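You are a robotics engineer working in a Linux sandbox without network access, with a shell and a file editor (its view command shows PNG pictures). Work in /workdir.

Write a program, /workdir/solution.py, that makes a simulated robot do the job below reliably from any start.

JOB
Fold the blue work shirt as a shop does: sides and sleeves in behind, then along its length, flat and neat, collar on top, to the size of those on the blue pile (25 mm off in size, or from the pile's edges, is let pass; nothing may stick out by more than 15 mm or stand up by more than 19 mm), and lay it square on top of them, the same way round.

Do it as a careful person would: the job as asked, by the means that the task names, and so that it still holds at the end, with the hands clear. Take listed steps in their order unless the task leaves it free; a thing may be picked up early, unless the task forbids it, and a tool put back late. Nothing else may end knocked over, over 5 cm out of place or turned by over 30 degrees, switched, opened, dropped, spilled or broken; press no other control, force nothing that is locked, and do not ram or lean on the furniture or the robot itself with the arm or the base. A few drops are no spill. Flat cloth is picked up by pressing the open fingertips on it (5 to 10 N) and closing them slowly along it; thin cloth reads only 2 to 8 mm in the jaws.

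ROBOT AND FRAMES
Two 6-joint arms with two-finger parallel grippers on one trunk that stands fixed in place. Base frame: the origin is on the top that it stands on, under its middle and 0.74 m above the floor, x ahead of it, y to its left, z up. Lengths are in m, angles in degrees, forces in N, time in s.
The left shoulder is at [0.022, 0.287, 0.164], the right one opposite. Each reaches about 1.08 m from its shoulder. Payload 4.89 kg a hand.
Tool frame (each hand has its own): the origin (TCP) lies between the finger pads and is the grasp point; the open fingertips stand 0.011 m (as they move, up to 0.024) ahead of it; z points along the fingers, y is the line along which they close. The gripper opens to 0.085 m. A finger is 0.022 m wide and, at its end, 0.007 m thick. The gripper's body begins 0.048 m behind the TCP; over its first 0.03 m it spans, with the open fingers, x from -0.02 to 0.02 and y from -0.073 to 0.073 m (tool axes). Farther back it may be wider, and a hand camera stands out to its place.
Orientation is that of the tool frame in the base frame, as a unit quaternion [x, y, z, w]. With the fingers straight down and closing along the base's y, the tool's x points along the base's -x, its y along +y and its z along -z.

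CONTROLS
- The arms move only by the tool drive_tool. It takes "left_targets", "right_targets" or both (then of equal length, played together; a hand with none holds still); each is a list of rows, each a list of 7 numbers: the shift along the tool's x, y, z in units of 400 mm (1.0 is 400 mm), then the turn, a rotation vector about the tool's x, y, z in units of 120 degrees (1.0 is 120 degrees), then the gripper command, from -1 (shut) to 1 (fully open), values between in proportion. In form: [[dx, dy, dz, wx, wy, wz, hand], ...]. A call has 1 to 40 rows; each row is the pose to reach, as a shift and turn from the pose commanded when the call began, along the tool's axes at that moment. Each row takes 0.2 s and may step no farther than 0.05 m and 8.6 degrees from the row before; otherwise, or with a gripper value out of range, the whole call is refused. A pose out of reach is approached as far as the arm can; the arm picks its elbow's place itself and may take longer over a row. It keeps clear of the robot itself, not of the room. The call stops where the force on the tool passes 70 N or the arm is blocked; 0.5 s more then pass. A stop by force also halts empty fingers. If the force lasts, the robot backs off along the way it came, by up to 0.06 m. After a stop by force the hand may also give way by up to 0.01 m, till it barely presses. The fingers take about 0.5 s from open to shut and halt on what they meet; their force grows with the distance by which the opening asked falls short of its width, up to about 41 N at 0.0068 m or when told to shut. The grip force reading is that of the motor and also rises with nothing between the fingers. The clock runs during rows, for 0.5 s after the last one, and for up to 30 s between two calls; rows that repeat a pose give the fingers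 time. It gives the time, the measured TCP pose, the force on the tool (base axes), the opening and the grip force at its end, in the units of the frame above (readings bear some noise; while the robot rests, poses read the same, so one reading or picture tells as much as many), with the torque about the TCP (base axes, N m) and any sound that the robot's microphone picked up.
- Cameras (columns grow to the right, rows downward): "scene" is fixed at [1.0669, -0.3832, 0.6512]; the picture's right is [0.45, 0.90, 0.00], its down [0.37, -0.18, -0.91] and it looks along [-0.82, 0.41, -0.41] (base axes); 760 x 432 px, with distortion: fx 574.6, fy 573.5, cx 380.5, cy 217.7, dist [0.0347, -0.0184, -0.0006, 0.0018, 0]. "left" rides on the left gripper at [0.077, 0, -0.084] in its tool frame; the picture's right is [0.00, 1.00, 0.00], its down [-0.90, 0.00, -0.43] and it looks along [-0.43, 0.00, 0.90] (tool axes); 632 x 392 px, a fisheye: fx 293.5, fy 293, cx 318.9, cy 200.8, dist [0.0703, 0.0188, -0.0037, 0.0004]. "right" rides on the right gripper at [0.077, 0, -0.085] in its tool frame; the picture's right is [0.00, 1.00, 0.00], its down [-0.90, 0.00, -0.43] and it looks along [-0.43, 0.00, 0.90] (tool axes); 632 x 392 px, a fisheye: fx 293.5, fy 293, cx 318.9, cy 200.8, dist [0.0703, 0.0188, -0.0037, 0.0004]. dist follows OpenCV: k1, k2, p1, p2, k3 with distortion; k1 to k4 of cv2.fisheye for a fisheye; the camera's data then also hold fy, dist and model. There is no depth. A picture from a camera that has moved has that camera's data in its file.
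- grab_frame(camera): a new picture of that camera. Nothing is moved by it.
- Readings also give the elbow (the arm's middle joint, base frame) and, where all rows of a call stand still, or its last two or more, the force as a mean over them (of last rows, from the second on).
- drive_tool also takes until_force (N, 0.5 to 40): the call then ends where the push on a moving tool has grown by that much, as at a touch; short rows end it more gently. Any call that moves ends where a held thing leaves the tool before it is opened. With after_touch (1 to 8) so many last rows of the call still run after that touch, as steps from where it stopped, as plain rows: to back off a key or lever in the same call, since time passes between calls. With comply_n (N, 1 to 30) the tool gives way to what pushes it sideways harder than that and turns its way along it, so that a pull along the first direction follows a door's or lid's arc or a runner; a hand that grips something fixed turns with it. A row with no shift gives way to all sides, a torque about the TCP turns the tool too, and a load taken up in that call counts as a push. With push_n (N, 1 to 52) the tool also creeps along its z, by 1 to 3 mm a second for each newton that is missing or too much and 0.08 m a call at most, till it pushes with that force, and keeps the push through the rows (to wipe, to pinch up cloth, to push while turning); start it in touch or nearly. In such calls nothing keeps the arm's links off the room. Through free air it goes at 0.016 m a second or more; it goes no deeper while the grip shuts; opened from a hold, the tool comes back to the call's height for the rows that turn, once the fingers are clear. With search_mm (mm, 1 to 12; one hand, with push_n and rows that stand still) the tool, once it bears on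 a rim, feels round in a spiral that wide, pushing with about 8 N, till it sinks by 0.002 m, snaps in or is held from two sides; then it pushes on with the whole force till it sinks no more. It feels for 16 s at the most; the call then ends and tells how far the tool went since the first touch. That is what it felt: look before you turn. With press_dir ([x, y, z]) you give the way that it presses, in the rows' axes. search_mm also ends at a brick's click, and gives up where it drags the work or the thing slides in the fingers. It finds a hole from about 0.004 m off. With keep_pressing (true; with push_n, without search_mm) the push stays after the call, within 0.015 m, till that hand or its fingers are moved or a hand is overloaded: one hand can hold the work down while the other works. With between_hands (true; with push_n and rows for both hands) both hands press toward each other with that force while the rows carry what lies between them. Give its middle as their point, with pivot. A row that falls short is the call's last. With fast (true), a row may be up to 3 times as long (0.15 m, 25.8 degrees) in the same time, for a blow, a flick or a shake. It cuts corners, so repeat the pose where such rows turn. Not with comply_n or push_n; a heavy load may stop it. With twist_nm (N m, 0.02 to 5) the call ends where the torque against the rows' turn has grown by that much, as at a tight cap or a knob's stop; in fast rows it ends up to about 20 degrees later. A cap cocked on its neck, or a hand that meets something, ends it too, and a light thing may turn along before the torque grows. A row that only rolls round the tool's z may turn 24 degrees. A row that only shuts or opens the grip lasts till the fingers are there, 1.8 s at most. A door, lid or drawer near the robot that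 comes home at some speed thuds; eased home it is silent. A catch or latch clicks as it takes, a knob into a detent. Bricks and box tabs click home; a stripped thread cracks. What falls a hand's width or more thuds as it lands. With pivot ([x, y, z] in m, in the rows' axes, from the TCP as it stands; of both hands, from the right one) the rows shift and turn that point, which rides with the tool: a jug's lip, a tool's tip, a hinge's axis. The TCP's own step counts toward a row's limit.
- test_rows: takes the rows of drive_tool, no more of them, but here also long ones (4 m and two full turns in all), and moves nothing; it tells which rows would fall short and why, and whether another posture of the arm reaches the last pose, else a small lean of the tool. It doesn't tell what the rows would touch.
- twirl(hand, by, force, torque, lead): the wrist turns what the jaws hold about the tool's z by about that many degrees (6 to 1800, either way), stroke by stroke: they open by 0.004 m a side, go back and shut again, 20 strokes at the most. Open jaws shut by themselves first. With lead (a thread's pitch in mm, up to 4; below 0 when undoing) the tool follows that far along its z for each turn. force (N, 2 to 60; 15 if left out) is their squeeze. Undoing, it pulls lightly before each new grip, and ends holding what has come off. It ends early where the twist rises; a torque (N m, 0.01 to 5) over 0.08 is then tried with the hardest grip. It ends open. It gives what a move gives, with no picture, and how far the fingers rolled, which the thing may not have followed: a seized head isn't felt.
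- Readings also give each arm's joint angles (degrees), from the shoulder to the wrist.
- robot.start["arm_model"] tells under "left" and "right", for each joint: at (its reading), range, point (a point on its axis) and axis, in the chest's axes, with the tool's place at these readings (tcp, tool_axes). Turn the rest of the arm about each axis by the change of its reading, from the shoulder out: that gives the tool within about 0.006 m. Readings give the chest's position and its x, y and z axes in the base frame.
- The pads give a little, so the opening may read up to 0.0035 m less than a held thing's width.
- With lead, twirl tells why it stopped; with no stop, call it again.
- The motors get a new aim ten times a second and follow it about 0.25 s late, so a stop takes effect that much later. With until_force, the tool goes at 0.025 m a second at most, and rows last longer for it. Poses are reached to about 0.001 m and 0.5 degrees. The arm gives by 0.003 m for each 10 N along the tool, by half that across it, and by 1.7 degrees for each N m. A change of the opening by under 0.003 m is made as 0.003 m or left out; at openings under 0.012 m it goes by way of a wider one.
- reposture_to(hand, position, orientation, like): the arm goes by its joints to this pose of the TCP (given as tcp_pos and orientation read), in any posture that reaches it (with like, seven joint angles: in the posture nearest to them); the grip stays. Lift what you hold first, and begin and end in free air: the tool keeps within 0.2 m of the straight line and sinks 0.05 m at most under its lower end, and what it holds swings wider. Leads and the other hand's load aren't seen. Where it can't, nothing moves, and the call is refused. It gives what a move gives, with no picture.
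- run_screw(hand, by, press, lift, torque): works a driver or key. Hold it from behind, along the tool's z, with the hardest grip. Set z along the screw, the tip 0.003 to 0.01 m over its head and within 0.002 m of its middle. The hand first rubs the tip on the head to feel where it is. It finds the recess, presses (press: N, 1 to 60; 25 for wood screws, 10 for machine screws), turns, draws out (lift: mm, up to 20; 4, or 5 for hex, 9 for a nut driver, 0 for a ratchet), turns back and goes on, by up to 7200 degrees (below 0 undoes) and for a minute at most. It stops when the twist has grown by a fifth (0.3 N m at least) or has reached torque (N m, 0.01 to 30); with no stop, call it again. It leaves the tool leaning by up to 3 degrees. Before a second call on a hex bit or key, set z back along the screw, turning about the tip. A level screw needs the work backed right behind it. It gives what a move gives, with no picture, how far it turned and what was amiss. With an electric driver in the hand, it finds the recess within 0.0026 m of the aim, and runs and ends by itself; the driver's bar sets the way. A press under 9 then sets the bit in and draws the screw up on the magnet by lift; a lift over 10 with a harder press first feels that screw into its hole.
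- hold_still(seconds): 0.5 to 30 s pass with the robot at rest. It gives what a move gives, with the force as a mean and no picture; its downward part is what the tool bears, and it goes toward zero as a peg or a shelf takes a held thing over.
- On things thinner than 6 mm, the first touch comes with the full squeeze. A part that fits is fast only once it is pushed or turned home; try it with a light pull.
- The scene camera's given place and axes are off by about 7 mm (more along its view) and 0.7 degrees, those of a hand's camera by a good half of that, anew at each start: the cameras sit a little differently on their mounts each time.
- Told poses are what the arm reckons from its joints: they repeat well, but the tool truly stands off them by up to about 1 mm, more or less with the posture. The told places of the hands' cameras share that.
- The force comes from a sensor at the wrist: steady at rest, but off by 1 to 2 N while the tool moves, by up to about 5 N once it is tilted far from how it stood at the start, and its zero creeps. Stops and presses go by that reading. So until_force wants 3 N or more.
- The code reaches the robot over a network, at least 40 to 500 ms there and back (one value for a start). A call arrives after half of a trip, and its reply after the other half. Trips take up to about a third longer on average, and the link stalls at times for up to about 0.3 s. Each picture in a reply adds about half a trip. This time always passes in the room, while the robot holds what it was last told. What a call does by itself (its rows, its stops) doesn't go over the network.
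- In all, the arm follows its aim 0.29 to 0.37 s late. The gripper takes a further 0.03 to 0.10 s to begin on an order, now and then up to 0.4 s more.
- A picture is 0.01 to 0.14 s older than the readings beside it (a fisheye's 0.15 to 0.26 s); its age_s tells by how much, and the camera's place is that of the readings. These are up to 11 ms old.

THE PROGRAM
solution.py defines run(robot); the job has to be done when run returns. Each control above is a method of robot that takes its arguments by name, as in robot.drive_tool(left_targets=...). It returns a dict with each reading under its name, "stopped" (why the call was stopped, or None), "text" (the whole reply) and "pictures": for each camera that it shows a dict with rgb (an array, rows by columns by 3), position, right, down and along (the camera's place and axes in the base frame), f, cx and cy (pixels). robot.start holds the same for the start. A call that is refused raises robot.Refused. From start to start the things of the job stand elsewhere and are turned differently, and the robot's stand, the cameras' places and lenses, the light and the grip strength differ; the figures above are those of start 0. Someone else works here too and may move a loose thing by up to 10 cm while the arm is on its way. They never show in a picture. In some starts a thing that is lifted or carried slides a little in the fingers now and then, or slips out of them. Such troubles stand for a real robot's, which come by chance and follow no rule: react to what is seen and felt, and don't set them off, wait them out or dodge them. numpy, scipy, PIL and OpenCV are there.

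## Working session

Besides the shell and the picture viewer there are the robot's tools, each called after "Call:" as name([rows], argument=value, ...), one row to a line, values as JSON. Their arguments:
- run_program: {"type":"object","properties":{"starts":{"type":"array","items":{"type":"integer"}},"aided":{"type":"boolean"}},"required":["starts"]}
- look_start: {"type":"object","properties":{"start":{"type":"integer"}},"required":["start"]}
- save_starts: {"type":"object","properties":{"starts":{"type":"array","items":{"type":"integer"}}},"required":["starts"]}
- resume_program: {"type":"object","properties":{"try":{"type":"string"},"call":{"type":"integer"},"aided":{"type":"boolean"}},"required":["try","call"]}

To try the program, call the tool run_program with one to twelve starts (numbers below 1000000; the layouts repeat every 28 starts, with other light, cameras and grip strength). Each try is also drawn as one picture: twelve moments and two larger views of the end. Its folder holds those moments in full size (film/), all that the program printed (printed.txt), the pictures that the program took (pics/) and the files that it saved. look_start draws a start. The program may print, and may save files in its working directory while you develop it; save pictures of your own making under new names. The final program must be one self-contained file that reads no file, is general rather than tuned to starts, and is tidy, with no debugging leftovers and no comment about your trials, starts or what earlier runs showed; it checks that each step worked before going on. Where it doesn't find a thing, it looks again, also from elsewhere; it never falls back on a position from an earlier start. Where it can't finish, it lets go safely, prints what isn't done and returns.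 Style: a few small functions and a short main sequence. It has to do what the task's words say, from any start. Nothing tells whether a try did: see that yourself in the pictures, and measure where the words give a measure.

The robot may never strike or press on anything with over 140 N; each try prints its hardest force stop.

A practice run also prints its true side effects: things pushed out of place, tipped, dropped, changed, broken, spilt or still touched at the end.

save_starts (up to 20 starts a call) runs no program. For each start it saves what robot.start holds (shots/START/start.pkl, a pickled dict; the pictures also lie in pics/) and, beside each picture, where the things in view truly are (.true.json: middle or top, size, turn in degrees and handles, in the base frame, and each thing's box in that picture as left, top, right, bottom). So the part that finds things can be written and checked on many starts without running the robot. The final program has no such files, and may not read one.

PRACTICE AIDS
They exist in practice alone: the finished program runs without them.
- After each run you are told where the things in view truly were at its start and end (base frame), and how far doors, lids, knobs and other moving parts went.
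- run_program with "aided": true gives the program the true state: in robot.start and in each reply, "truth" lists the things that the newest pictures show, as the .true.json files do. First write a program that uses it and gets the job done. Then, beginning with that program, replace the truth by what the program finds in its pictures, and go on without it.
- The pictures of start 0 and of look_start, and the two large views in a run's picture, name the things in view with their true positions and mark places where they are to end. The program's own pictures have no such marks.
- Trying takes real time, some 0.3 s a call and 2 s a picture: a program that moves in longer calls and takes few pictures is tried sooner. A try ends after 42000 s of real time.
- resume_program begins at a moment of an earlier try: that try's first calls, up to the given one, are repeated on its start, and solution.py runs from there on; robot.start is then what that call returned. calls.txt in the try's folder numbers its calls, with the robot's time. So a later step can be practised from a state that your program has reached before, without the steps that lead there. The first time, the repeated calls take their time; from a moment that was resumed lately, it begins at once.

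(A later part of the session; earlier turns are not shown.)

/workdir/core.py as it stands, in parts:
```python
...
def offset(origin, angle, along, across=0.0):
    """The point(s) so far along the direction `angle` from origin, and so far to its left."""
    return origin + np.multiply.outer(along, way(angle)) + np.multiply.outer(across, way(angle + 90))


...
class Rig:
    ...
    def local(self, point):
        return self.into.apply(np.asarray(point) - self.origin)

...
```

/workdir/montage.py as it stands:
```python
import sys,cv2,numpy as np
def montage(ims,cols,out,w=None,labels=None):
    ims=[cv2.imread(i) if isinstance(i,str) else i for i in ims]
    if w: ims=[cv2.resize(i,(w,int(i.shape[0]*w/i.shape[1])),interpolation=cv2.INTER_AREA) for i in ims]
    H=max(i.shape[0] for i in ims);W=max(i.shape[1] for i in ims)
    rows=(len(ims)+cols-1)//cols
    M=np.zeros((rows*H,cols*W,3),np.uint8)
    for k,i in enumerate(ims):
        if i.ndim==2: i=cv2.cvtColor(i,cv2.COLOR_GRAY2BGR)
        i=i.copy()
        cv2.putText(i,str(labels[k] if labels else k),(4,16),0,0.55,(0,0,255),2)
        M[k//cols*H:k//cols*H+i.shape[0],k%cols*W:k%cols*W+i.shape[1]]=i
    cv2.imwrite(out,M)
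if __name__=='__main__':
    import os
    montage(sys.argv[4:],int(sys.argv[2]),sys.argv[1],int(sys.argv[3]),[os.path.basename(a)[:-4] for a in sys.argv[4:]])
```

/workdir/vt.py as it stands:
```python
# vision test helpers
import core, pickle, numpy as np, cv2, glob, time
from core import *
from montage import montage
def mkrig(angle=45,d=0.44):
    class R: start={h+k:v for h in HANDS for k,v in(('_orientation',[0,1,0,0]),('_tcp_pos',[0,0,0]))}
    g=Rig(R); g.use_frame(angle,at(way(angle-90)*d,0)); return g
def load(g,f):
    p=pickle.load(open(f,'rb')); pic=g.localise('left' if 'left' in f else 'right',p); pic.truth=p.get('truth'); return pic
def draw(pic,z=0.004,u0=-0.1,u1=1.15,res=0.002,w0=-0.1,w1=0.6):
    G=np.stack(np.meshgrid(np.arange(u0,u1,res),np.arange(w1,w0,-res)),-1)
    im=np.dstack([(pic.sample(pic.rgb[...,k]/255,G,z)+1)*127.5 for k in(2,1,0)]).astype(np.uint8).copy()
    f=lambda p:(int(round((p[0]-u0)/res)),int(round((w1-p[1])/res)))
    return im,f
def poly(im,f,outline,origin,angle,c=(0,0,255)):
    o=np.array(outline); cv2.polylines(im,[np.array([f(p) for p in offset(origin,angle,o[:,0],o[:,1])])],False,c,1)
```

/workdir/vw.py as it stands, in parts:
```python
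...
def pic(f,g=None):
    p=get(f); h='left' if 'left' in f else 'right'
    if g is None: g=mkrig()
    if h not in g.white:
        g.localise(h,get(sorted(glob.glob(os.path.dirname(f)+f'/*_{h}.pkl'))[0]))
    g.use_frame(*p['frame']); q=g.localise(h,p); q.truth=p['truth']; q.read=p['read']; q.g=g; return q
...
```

```bash
cd /workdir && sed -n 416,680p core.py; cat vw.py; cat fakes.py mock.py
```

```text
def slide_pile(rig, pile, u, collar, beyond=-1.0):
    """Push the pile along the table with the left hand's fingertips; gives where it then lies."""
    for _ in range(2):
        distance = u - pile.centre[0]
        if abs(distance) < 0.02:
            break
        turned = pile.collar + np.clip(collar - pile.collar, -60 * abs(distance), 60 * abs(distance))
        side = np.sign(distance)
        start = offset(pile.centre, pile.collar, 0, side * (pile.width / 2 + 0.04))
        end, clear = (offset(pile.centre + (distance, 0), turned, 0, side * (pile.width / 2 + gap)) for gap in (0.01, 0.04))
        rig.move(step=[0.049, 0.049, 0.012, 0.02, 0.02, 0.049], left=[
            (at(start, 0.2), fingers(pile.collar - 90, 8), OPEN), (at(start, 0.03),), (at(start, 0.005),),
            (at(end, 0.005), fingers(turned - 90, 8)), (at(clear, 0.015),), (at(clear, 0.2),)])
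        pile = seek(rig, "the pile", lambda picture: find_pile(picture, beyond), min(u, 0.75))
    if abs(u - pile.centre[0]) > 0.03:
        raise Trouble("the pile did not slide")
    return pile


def feel_top(rig, pile):
    """The pile's height, by touch."""
    rig.move(left=[(at(pile.centre, 0.2), fingers(-45), 0.04), (at(pile.centre, 0.1),)])
    rig.move(step=0.005, options={"until_force": 3}, left=[(at(pile.centre, 0.005),)])
    top = rig.tips("left")[2]
    rig.move(left=[(at(pile.centre, 0.2),)])
    return top


def aloft(rig, hand):
    """Waypoints that hold the shirt up at full length between the arms."""
    place = rig.local([0.40, 0.07, 0])
    yaw = -50 * SIDE[hand] - rig.angle
    return [(at(place, 0.68), fingers(yaw, 50)), (at(place, 1.0), fingers(yaw, 95))]


def watching(rig, hand, z):
    yaw = -135 * SIDE[hand] - rig.angle
    return at(offset(rig.local([0.40, 0.07, 0])[:2], yaw, -0.26), z), fingers(yaw, 60), OPEN


def pick_up(rig, pile, hand):
    """Take the loose shirt wherever it lies and hold it aloft."""
    for deep in (False, True, True):
        place, heaped = seek(rig, "the shirt", lambda picture: find_heap(picture, pile), 0.36)
        turn = fingers(bearing(place - rig.local([0.06, 0.42 * SIDE[hand], 0])[:2]))
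        above = {hand: [(at(place, 0.2), turn, 0.045)]}
        rig.move(**{**{OTHER[hand]: [watching(rig, OTHER[hand], 0.45)]}, **above})
        try:
            if heaped and not deep:
                rig.move(rest=1, **{hand: [(at(place, 0.076),), (None, None, SHUT)]})
            else:
                pinch(rig, {hand: (place, turn)}, 0.05)
        except Trouble:
            pass
        rig.move(**{hand: [(at(place, 0.22),)]})
        if rig.holds(hand):
            return rig.move(rest=3, **{hand: aloft(rig, hand)})
        rig.move(**{hand: [rest_pose(hand)]})
    raise Trouble("the shirt could not be picked up")


def take_tip(rig, hand):
    """Take the lowest tip of the shirt that the other hand holds aloft; gives its length."""
    holder = rig.tips(OTHER[hand])
    yaw = -87 * SIDE[hand] - rig.angle
    forward = at(way(yaw), 0)
    for _ in range(3):
        lines, tip = [], None
        for second in (False, True):
            if second:
                rig.move(rest=1, **{hand: [(tip - 0.14 * forward, fingers(yaw, 60), OPEN)]})
            picture = rig.look(hand)
            ray = find_tip(picture, holder)
            if ray is None:
                raise Trouble("the hanging shirt was not found")
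            lines.append((picture.position, ray))
            tip = meeting(*lines) if second else meeting(*lines, (holder, np.array([0, 0, 1])))
        tip = tip + (0, 0, 0.004)
        rig.move(step=[0.04, 0.02, 0.022], rest=1, **{hand: [
            (tip - 0.04 * forward,), (tip + 0.015 * forward,), (tip + 0.028 * forward - (0, 0, 0.005), None, SHUT)]})
        if rig.holds(hand):
            return np.linalg.norm(rig.tips(hand) - holder)
        rig.move(rest=2, **{hand: [(tip - 0.14 * forward, None, OPEN), watching(rig, hand, tip[2])]})
    raise Trouble("the shirt's lowest tip could not be taken")


def hand_over(rig, hand, length):
    """The other hand lets go, and this one holds the shirt aloft."""
    other, side = OTHER[hand], SIDE[hand]
    here, there = (rig.local([0.42, 0.07 + side * y, 0]) for y in (0.12, 0.12 - 0.8 * length))
    yaw = -45 * side - rig.angle
    other_yaw = 40 * side - rig.angle
    z = rig.tips(hand)[2]
    rig.move(rest=2, **{
        hand: [(at(here, z),), (at(here, 0.55), fingers(yaw, 5)), (), (), *aloft(rig, hand)],
        other: [(at(0.3 * here + 0.7 * there, z + 0.6 * length), fingers(other_yaw, 70)),
                (at(there, 0.55), fingers(other_yaw, 30)), (None, None, OPEN), (),
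                (rig.local([0.56, -0.33 * side + 0.07, 0.5]), fingers(85 * side - rig.angle, 45)),
                watching(rig, other, 0.33)]})


def take_diagonal(rig, pile, first):
    """Regrasp the lowest tip till the hands hold a sleeve's end and the hem corner farthest from it."""
    pick_up(rig, pile, first)
    hand = OTHER[first]
    for _ in range(6):
        length = take_tip(rig, hand)
        if hand == "right" and length > 0.66:
            return length
        hand_over(rig, hand, length)
        hand = OTHER[hand]
    raise Trouble("the shirt's corners were not found")


def spread(rig, pile, length):
    """From the diagonal, take the shoulder over the held hem corner and lay the shirt out flat."""
    path = [(0.03, 0.5, 25), (0.07, 0.42, 15), (0.31, 0.2, 0), (0.35, 0.08, 0)]
    rig.move(step=0.045,
             right=[((0.25, 0.08, 0.41), fingers(20, 55))] + [((0.15, w, z), fingers(0, lean)) for w, z, lean in path],
             left=[((0.62, 0.14, 0.79), fingers(-70, 70))]
             + [((0.165 + length, w, z), fingers(-70, 8 + 1.4 * lean, -45)) for w, z, lean in path])
    rig.move(left=[(None, None, OPEN), (), ((0.82, 0.32, 0.28),)])
    shoulder, angle = seek(rig, "the shoulder", lambda picture: find_shoulder(picture, pile))
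    pinch(rig, {"left": (shoulder, fingers(angle))}, 0.05)
    lay_out(rig, 0.58)


def lay_out(rig, span):
    """Hang the shirt, draw it over the edge onto the table and leave it there."""
    hang(rig, 0.1, span, 0.52)
    carry(rig, 0.1, span, [(0.0, 0.48, 0), (0.38, 0.09, 15), (0.44, 0.018, 30)], twist=30)
    release(rig)


def fold_sides(rig, pile):
    """Lift the shirt by one fold line, lay the other side down, and the body back over both."""
    ends, face_up = seek(rig, "the flat shirt", lambda picture: find_fold_line(picture, pile))
    turn = fingers(bearing(ends[1] - ends[0]))
    if not face_up:
        raise Trouble("the shirt lies face down")
    pinch(rig, {"right": (ends[0], turn), "left": (ends[1], turn)}, SIDE_PINCH)
    span = np.linalg.norm(ends[1] - ends[0]) + STRETCH
    hang(rig, STRIP_U, span, 0.5)
    carry(rig, STRIP_U, span, [(-0.04, IRON_Z, 0), (0.2, (IRON_Z + TURN_Z) / 2, 30), (TURN_W, TURN_Z, 48)])
    carry(rig, STRIP_U, span, [(TURN_W - 0.03, 0.2 + RISE, 48), (TURN_W - 0.12, 0.19 + RISE, 45),
                            (END_W + 0.04, 0.035, 35), (END_W, 0.014, 35)], 0.03)
    release(rig)


def follow(rig, holds, **how):
    """Take both hands through a list of holds, and see that they still have the shirt."""
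    rig.move(rest=1, **how, **{hand: [poses[hand] for poses in holds] for hand in HANDS})
    if not all(rig.holds(hand) for hand in HANDS):
        raise Trouble("the shirt slipped out")


def grasp(rig, hold, opening):
    """Go over the places of a hold and pinch the cloth there."""
    rig.move(**{hand: [(at(tips, 0.14), turn, opening)] for hand, (tips, turn) in hold.items()})
    pinch(rig, hold, opening)


def crosswise(shirt, along, z, lean=0):
    """A hold on both sides of the shirt, so far from its lower end, the fingers closing lengthwise."""
    half = shirt.width / 2 - 0.02 + CROSS * (z > 0.01)
    return {hand: (at(offset(shirt.centre, shirt.collar, along - shirt.length / 2, SIDE[hand] * half), z),
                   leaning(lean, shirt.collar) * fingers(shirt.collar - 90 * SIDE[hand], 5)) for hand in HANDS}


def tuck_hem(rig, strip):
    """Turn the last hand's width of the strip under."""
    grasp(rig, crosswise(strip, TUCK, 0), 0.06)
    follow(rig, [crosswise(strip, *pose) for pose in (
        (TUCK + 0.01, 0.04, 0), (TUCK + 0.07, TUCK + 0.01, 0), (TUCK + 0.045, TUCK - 0.01, 22),
        (TUCK + 0.005, 0.04, 22), (TUCK - 0.015, 0.014, 22))], step=0.025)
    release(rig)


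def fold_length(rig, pile, strip):
    """Lift the strip where it is to be folded, and draw that line out over the tucked hem."""
    line = strip.length - pile.length
    free = line - 0.04
    end = 0.055 - strip.centre[0] + strip.length / 2
    grasp(rig, crosswise(strip, line, 0), LENGTH_PINCH)
    if TUCK:
        path = [(line - 0.005, 0.04), (line - 0.06, 0.75 * free), (end + free, free), (end + 0.055, 0.06), (end, 0.018)]
    else:
        path = [(line + 0.02, 0.04), (0.44, ROLL_Z), (end + 0.105, 0.18), (end + 0.025, 0.06), (end, 0.018)]
    follow(rig, [crosswise(strip, *pose) for pose in path], step=0.03)
    release(rig)


def turn_packet(rig, packet, centre, collar):
    """Press on the folded shirt with both hands and slide it round to a new place."""
    def hold(part, z):
        middle = packet.centre + min(1, 2 * part) * (centre - packet.centre)
        toward = packet.collar + part * (collar - packet.collar)
        return {hand: (at(offset(middle, toward, 0.11 * SIDE[hand] - 0.02), z),
                       fingers(toward - 90 - 90 * SIDE[hand], 6), OPEN) for hand in HANDS}

    rig.move(**{hand: [pose] for hand, pose in hold(0, 0.14).items()})
    rig.move(step=[0.04, 0.01], **{hand: [hold(0, z)[hand] for z in (0.04, 0.017)] for hand in HANDS})
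    parts = [0, *np.linspace(0, 1, 21), 1]
    rig.play({hand: [hold(part, 0.017)[hand] for part in parts] for hand in HANDS}, push_n=PRESS)
    rig.move(**{hand: [hold(1, 0.2)[hand], rest_pose(hand)] for hand in HANDS})


def lay_on_pile(rig, pile, packet, top):
    """Take the folded shirt by the side next to the pile and draw it up onto the pile."""
    def hold(part, z, lean):
        centre = packet.centre + part * (pile.centre - packet.centre)
        collar = packet.collar + part * (pile.collar - packet.collar)
        taut = CROSS * (z > 0.01)
        along = {"right": 0.03 - taut, "left": TOP_ALONG + taut}
        across = INSET - packet.width / 2 + part * TOP_PINCH / 2
        return {hand: (at(offset(centre, collar, along[hand] - packet.length / 2, across), z),
                       leaning(lean, collar + 90) * fingers(collar - 90 - 90 * SIDE[hand], 5)) for hand in HANDS}

    grasp(rig, hold(0, 0, TOP_LEAN), TOP_PINCH)
    follow(rig, [hold(0.02, 0.04, TOP_LEAN), hold(0.15, top + 0.06, 20), hold(0.8, top + 0.06, 20),
                 hold(0.94, top + 0.04, 20), hold(1, top + 0.016, 20)], step=0.022)
    release(rig)


def let_go(rig):
    """Put down whatever is held in the middle of the table, and clear the hands."""
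    rig.move(**{hand: [(at(rig.tips(hand), max(rig.tips(hand)[2], 0.15)),)] for hand in HANDS})
    holding = [hand for hand in HANDS if rig.pose[hand][2] == SHUT]
    rig.move(**{hand: [((0.35 + 0.17 * SIDE[hand], 0.3, 0.3), fingers(-20 - 25 * SIDE[hand]))
                       if hand in holding else rest_pose(hand)] for hand in HANDS})
    if holding:
        rig.move(**{hand: [(at(rig.tips(hand), 0.06),), (None, None, OPEN), (), (), rest_pose(hand)] for hand in holding})


def fold(rig, pile):
    def folded(what, collar, u):
        return seek(rig, what, lambda picture: find_folded(picture, pile, collar), u)

    pile = slide_pile(rig, pile, PARK, 90)
    spread(rig, pile, take_diagonal(rig, pile, "right"))
    fold_sides(rig, pile)
    if TUCK:
        tuck_hem(rig, folded("the strip", 0, 0.45))
    fold_length(rig, pile, folded("the strip", 0, 0.45))
    turn_packet(rig, folded("the folded shirt", 0, 0.3), np.array([0.17, pile.centre[1]]), 90)
    packet = folded("the folded shirt", 90, 0.3)
    pile = slide_pile(rig, pile, packet.centre[0] + 0.345, packet.collar, packet.centre[0] + 0.16)
    lay_on_pile(rig, pile, packet, feel_top(rig, pile))
    return pile


def run(robot):
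    rig = Rig(robot)
    survey(rig)
    home = seek(rig, "the pile", find_pile, 0.62)
    try:
        pile = fold(rig, home)
    except Trouble as why:
        print("Not done:", why)
        let_go(rig)
        return
    slide_pile(rig, pile, home.centre[0], home.collar)
# vw.py cols width pattern... : montage of saved pictures; hand-camera pictures from above are rectified
from vt import *
import sys,os
def get(f):
    p=pickle.load(open(f,'rb'))
    if p['rgb'].ndim<3: p['rgb']=cv2.imdecode(p['rgb'],1)
    return p
def pic(f,g=None):
    p=get(f); h='left' if 'left' in f else 'right'
    if g is None: g=mkrig()
    if h not in g.white:
        g.localise(h,get(sorted(glob.glob(os.path.dirname(f)+f'/*_{h}.pkl'))[0]))
    g.use_frame(*p['frame']); q=g.localise(h,p); q.truth=p['truth']; q.read=p['read']; q.g=g; return q
def image(f,res=0.002,**k):
    p=get(f)
    if 'scene' in f or p['along'][2]>-0.85: return p['rgb'][...,::-1].copy()
    return draw(pic(f),res=res,**k)[0]
if __name__=='__main__':
    F=[f for a in sys.argv[3:] for f in sorted(glob.glob('runs/'+a))]
    k=eval('dict(%s)'%os.environ.get('K',''))
    montage([image(f,**k) for f in F],int(sys.argv[1]),'v/a.png',int(sys.argv[2]) or None,[f.split('start')[-1][:-4] for f in F]); print(len(F))
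import numpy as np,inspect
def patch(c,m,S):
    class P:
        def __init__(s,pos): s.position=pos
    def look(rig,hand):
        t,R,_=rig.pose[hand]; return P(t+R.apply([0.077,0,-0.1]))
    c.Rig.look=look
    c.find_edge=lambda p:(m.angle,c.at(c.way(m.angle-90)*m.d,0))
    def find_pile(p,*a):
        for f in inspect.stack():
            if f.function=='slide_pile': S['pile']=S['pile']._replace(centre=np.array([f.frame.f_locals['u'],0.23]),collar=f.frame.f_locals['collar'])
        return S['pile']
    c.find_pile=find_pile
    c.find_heap=lambda p,pile:(np.array([0.2,0.2]),True)
    def find_tip(p,holder):
        S['n']+=1; r=holder+[0.03,0.03,-(0.48 if S['n']<3 else 0.72)]-p.position; return r/np.linalg.norm(r)
    c.find_tip=find_tip
    c.find_shoulder=lambda p,pile:(np.array([0.57,0.11]),-44)
    c.find_fold_line=lambda p,pile:((np.array([0.12,0.1]),np.array([0.7,0.1])),True)
    def slab(u0,u1): return c.Slab(np.array([(u0+u1)/2,0.17]),0,0.285,u1-u0)
    seq=[slab(0.095,0.785)]+([slab(0.16,0.74)] if c.TUCK else [])+[slab(0.03,0.395),c.Slab(np.array([0.17,0.23]),90,0.285,0.365)]
    c.find_folded=lambda *a:seq.pop(0)
# kinematic dry run of core.py: rows, reach, clearance; no cloth
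import numpy as np,pickle,kin,json,sys,inspect,importlib
from scipy.spatial.transform import Rotation as Rot
import core
from core import *
from t10 import TH
class Mock:
    class Refused(Exception): pass
    def __init__(s,i,angle,d):
        s.start=pickle.load(open(f'/workdir/shots/{i}/start.pkl','rb'))
        s.st={k:v for k,v in s.start.items()}; s.st['stopped']=None; s.n=0; s.d=d; s.angle=angle; s.times={}
        s.cmd={h:(np.array(s.st[h+'_tcp_pos']),Rot.from_quat(s.st[h+'_orientation'])) for h in HANDS}
    def where(s): return '>'.join(f'{f.function}:{f.lineno}' for f in inspect.stack()[::-1] if f.filename.endswith('core.py') and f.function not in('run','move','play'))
    def drive_tool(s,**kw):
        s.n+=1; paths={h:[s.cmd[h]] for h in HANDS}; w=s.where()
        for h in HANDS:
            rows=kw.get(h+'_targets')
            if not rows: continue
            assert len(rows)<=40
            p,R=s.cmd[h]
            path=[(p,R)]+[(p+R.apply(np.array(r[:3])*.4),R*Rot.from_rotvec(np.array(r[3:6])*120,degrees=True)) for r in rows]
            m=3 if kw.get('fast') else 1
            for a,b in zip(path,path[1:]):
                if not(np.linalg.norm(a[0]-b[0])<=0.05*m and np.degrees((a[1].inv()*b[1]).magnitude())<=8.6*m): print('STEP',w,h,np.linalg.norm(a[0]-b[0]),np.degrees((a[1].inv()*b[1]).magnitude()))
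            if 'until_force' in kw: path=path[:max(2,int(len(path)*(0.35 if 'hang' in w else 0.65)))]
            bad=kin.check(h,path); paths[h]=path
            if bad: print('BAD',w,h,bad[:2],len(bad),'of',len(rows))
            s.cmd[h]=path[-1]
            s.st[h+'_tcp_pos']=list(path[-1][0]);s.st[h+'_orientation']=list(path[-1][1].as_quat()); n=len(path)-1
            s.st[h+'_gripper_width']=max(0.004,(rows[-1][6]+1)/2*0.085)
        s.clear(paths,n,w); s.st['time_s']+=0.2*n+0.8
        k='>'.join(x.split(':')[0] for x in w.split('>')[:2]); s.times[k]=s.times.get(k,0)+0.2*n+0.8
        return dict(s.st)
    def clear(s,paths,n,where):
        worst={}
        for i in range(1,n+1):
            B={h:kin.balls(h,*P[min(i,len(P)-1)]) for h,P in paths.items()}
            if any(b is None for b in B.values()): continue
            a,b=B['left'],B['right']
            M=kin.gaps(*[kin.caps(h,*P[min(i,len(P)-1)]) for h,P in paths.items()])-TH; ii,jj=np.unravel_index(M.argmin(),M.shape); c={'arms '+kin.NAMES[ii]+'-'+kin.NAMES[jj]:M.min()+0.02}
            for h,b in B.items():
                c['pole '+h]=(np.hypot(b[:,0]+0.05,b[:,1])-b[:,3]-np.where(b[:,2]-b[:,3]<0.11,0.06,0.02)).min()
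                c['table '+h]=(b[:,2]-b[:,3]).min()+0.015
                u=b[:,:2]@way(s.angle); w=b[:,:2]@way(s.angle+90)+s.d
                c['crate '+h]=(np.linalg.norm(np.maximum([0.62-u,0.52-w,b[:,2]-0.16],0),axis=0)-b[:,3]).min()
                c['self '+h]=(np.linalg.norm(b[:10,None,:3]-b[None,28:,:3],axis=2)-b[:10,None,3]-b[None,28:,3]).min()
            for k,v in c.items():
                if v<0.02 and v<worst.get(k,(9,))[0]: worst[k]=(round(float(v),3),i)
        if worst: print('NEAR',where,worst,'of',n)
    def hold_still(s,seconds): s.st['time_s']+=seconds; return dict(s.st)
D={0:.40,1:.435,2:.45,3:.445,4:.45,5:.5,6:.39,7:.40,8:.445,9:.455,10:.40,11:.495}
def dry(i):
    ang=90 if i==5 else 45; m=Mock(i,ang,D[i]); S={'pile':Slab(np.array([0.6,0.23]),98,*FOLDED),'n':0}
    import fakes; importlib.reload(fakes); fakes.patch(core,m,S)
    core.run(m); print('start',i,'calls',m.n,'time',round(m.st['time_s']),{k:round(v) for k,v in m.times.items()})
if __name__=='__main__':
    import os
    for i in sys.argv[1:]: importlib.reload(core); vars(core).update(eval('dict(%s)'%os.environ.get('K',''))); dry(int(i))
```

View /workdir/v/a.png

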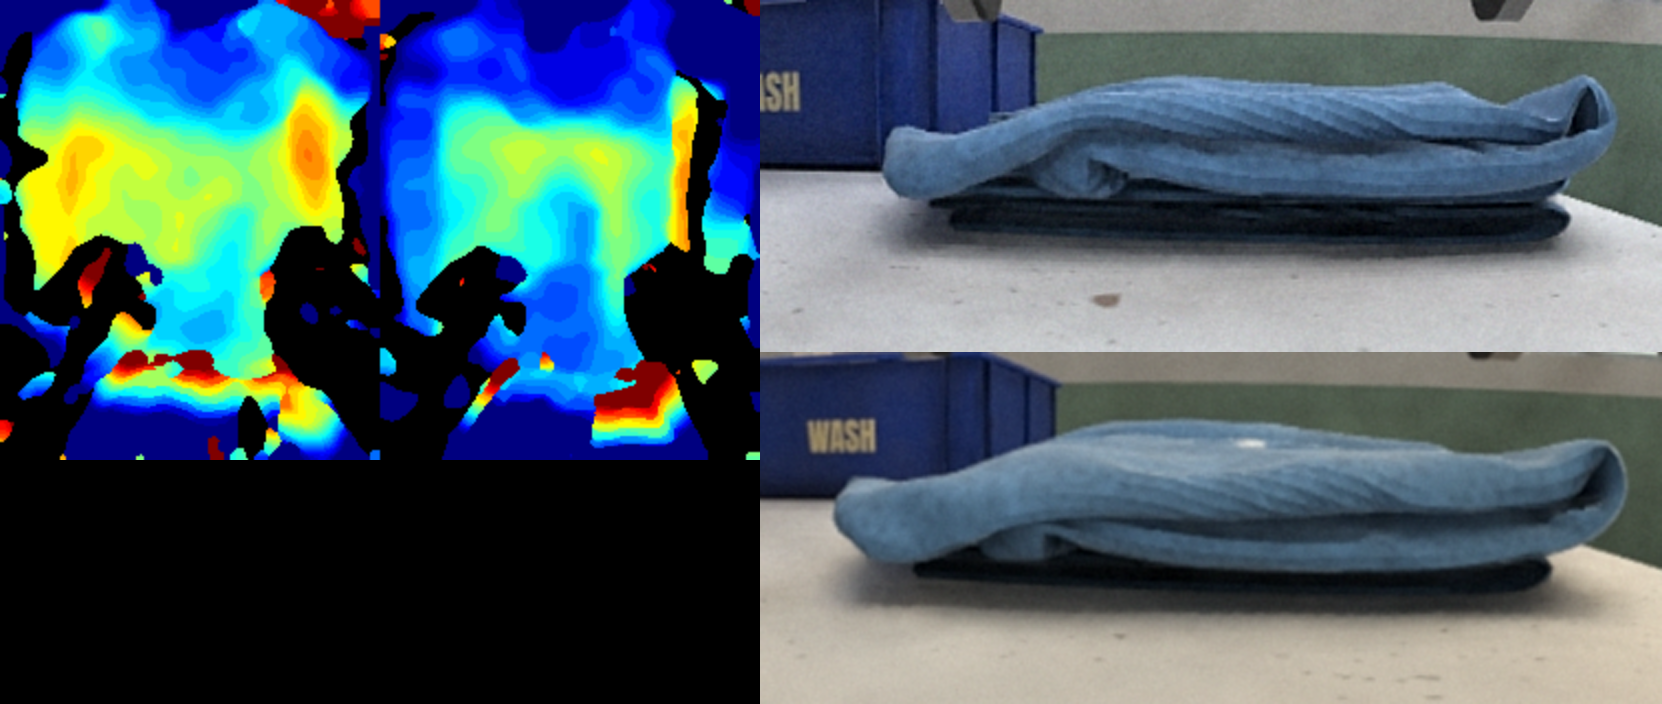

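```bash
cd /workdir && ls runs | tail -8; python - <<'E'
from vw import *
for r in ['019_start150','019_start153']:
    F=sorted(glob.glob(f'runs/{r}/*.pkl'))
    print([f.split('/')[-1] for f in F][-14:])
    a=pic(sorted(glob.glob(f'runs/{r}/*packet_left.pkl'))[0])
    for t in a.truth: print(t)
E
cat vt.py
```

```text
018_start119
018_start123
019_start140
019_start146
019_start148
019_start149
019_start150
019_start153
['022_take_diagonal_right.pkl', '024_take_diagonal_right.pkl', '029_spread_left.pkl', '037_fold_sides_left.pkl', '046_folded_left.pkl', '051_fold_length_scene.pkl', '054_folded_left.pkl', '060_folded_left.pkl', '064_slide_pile_left.pkl', '072_lay_on_pile_scene.pkl', '075_packet_left.pkl', '076_packet_right.pkl', '078_packet_left.pkl', '082_slide_pile_left.pkl']
{'name': 'blue work shirt', 'centre': [0.479, 0.218, 0.051], 'corners': [[0.259, 0.251, 0.034], [0.48, 0.014, 0.061], [0.691, 0.189, 0.054], [0.478, 0.444, 0.044]], 'top_z': 0.08, 'own_corners': [[0.373, 0.275, 0.042], [0.492, 0.332, 0.043], [0.401, 0.248, 0.056], [0.459, 0.306, 0.049]], 'lies_open': 0.31, 'neck': [0.349, 0.37, 0.041]}
{'name': 'folded blue work shirt', 'centre': [0.479, 0.251, 0.029], 'size': [0.286, 0.372, 0.02], 'yaw': 40.0, 'tilt': 0, 'foot_top_z': [0.02, 0.039]}
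{'name': 'folded blue work shirt', 'centre': [0.48, 0.262, 0.009], 'size': [0.286, 0.372, 0.02], 'yaw': 39.0, 'tilt': 0, 'foot_top_z': [-0.004, 0.022]}
['021_take_diagonal_right.pkl', '023_take_diagonal_right.pkl', '028_spread_left.pkl', '036_fold_sides_left.pkl', '045_folded_left.pkl', '050_fold_length_scene.pkl', '053_folded_left.pkl', '059_folded_left.pkl', '063_slide_pile_left.pkl', '071_lay_on_pile_scene.pkl', '074_packet_left.pkl', '075_packet_right.pkl', '077_packet_left.pkl', '081_slide_pile_left.pkl']
{'name': 'blue work shirt', 'centre': [0.499, 0.194, 0.05], 'corners': [[0.275, 0.214, 0.036], [0.487, -0.016, 0.047], [0.727, 0.171, 0.052], [0.499, 0.414, 0.042]], 'top_z': 0.082, 'own_corners': [[0.366, 0.223, 0.042], [0.519, 0.345, 0.047], [0.482, 0.303, 0.053], [0.449, 0.268, 0.05]], 'lies_open': 0.32, 'neck': [0.362, 0.337, 0.041]}
{'name': 'folded blue work shirt', 'centre': [0.498, 0.233, 0.029], 'size': [0.286, 0.372, 0.02], 'yaw': 40.0, 'tilt': 0, 'foot_top_z': [0.02, 0.039]}
{'name': 'folded blue work shirt', 'centre': [0.502, 0.244, 0.009], 'size': [0.286, 0.372, 0.02], 'yaw': 39.0, 'tilt': 0, 'foot_top_z': [-0.004, 0.022]}
# vision test helpers
import core, pickle, numpy as np, cv2, glob, time
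from core import *
from montage import montage
def mkrig(angle=45,d=0.44):
    class R: start={h+k:v for h in HANDS for k,v in(('_orientation',[0,1,0,0]),('_tcp_pos',[0,0,0]))}
    g=Rig(R); g.use_frame(angle,at(way(angle-90)*d,0)); return g
def load(g,f):
    p=pickle.load(open(f,'rb')); pic=g.localise('left' if 'left' in f else 'right',p); pic.truth=p.get('truth'); return pic
def draw(pic,z=0.004,u0=-0.1,u1=1.15,res=0.002,w0=-0.1,w1=0.6):
    G=np.stack(np.meshgrid(np.arange(u0,u1,res),np.arange(w1,w0,-res)),-1)
    im=np.dstack([(pic.sample(pic.rgb[...,k]/255,G,z)+1)*127.5 for k in(2,1,0)]).astype(np.uint8).copy()
    f=lambda p:(int(round((p[0]-u0)/res)),int(round((w1-p[1])/res)))
    return im,f
def poly(im,f,outline,origin,angle,c=(0,0,255)):
    o=np.array(outline); cv2.polylines(im,[np.array([f(p) for p in offset(origin,angle,o[:,0],o[:,1])])],False,c,1)
```

```bash
cd /workdir && cat > fin.py <<'E'
# fin.py pattern... : top views with the true rectangles
from vw import *
def over(f,z=0.05,res=0.001,hw=0.24,hl=0.26):
    a=pic(f); g=a.g
    T=[t for t in a.truth if t['name']=='blue work shirt'][0]; c=g.local(T['corners'])[:,:2].mean(0)
    if z is None: z=g.local(T['corners'])[:,2].mean()
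    im,F=draw(a,z=z,res=res,u0=c[0]-hw,u1=c[0]+hw,w0=c[1]-hl,w1=c[1]+hl)
    cv2.polylines(im,[np.array([F(p) for p in g.local(T['corners'])])],True,(0,0,255),1)
    for p in g.local(T['own_corners']): cv2.circle(im,F(p),3,(0,255,255),1)
    cv2.circle(im,F(g.local(T['neck'])),4,(255,0,255),1); cv2.circle(im,F(g.local(T['centre'])),4,(0,0,255),1)
    for t in a.truth:
        if t['name']=='folded blue work shirt':
            o=g.local(t['centre'])[:2]; y=t['yaw']-g.angle
            cv2.polylines(im,[np.array([F(offset(o,y,i*0.143,j*0.186)) for i,j in((1,1),(1,-1),(-1,-1),(-1,1))])],True,(0,255,0) if t['centre'][2]>0.02 else (0,150,0),1)
    return im
if __name__=='__main__':
    F=[f for a in sys.argv[3:] for f in sorted(glob.glob('runs/'+a))]
    montage([over(f,None) for f in F],int(sys.argv[1]),'v/a.png',int(sys.argv[2]) or None,[f.split('start')[-1][:-4] for f in F]); print(len(F))
E
python fin.py 4 0 '019_start150/054*' '019_start150/060*' '019_start150/075*' '019_start150/082*' '019_start153/053*' '019_start153/059*' '019_start153/074*' '019_start153/081*'
```

```text
8
```

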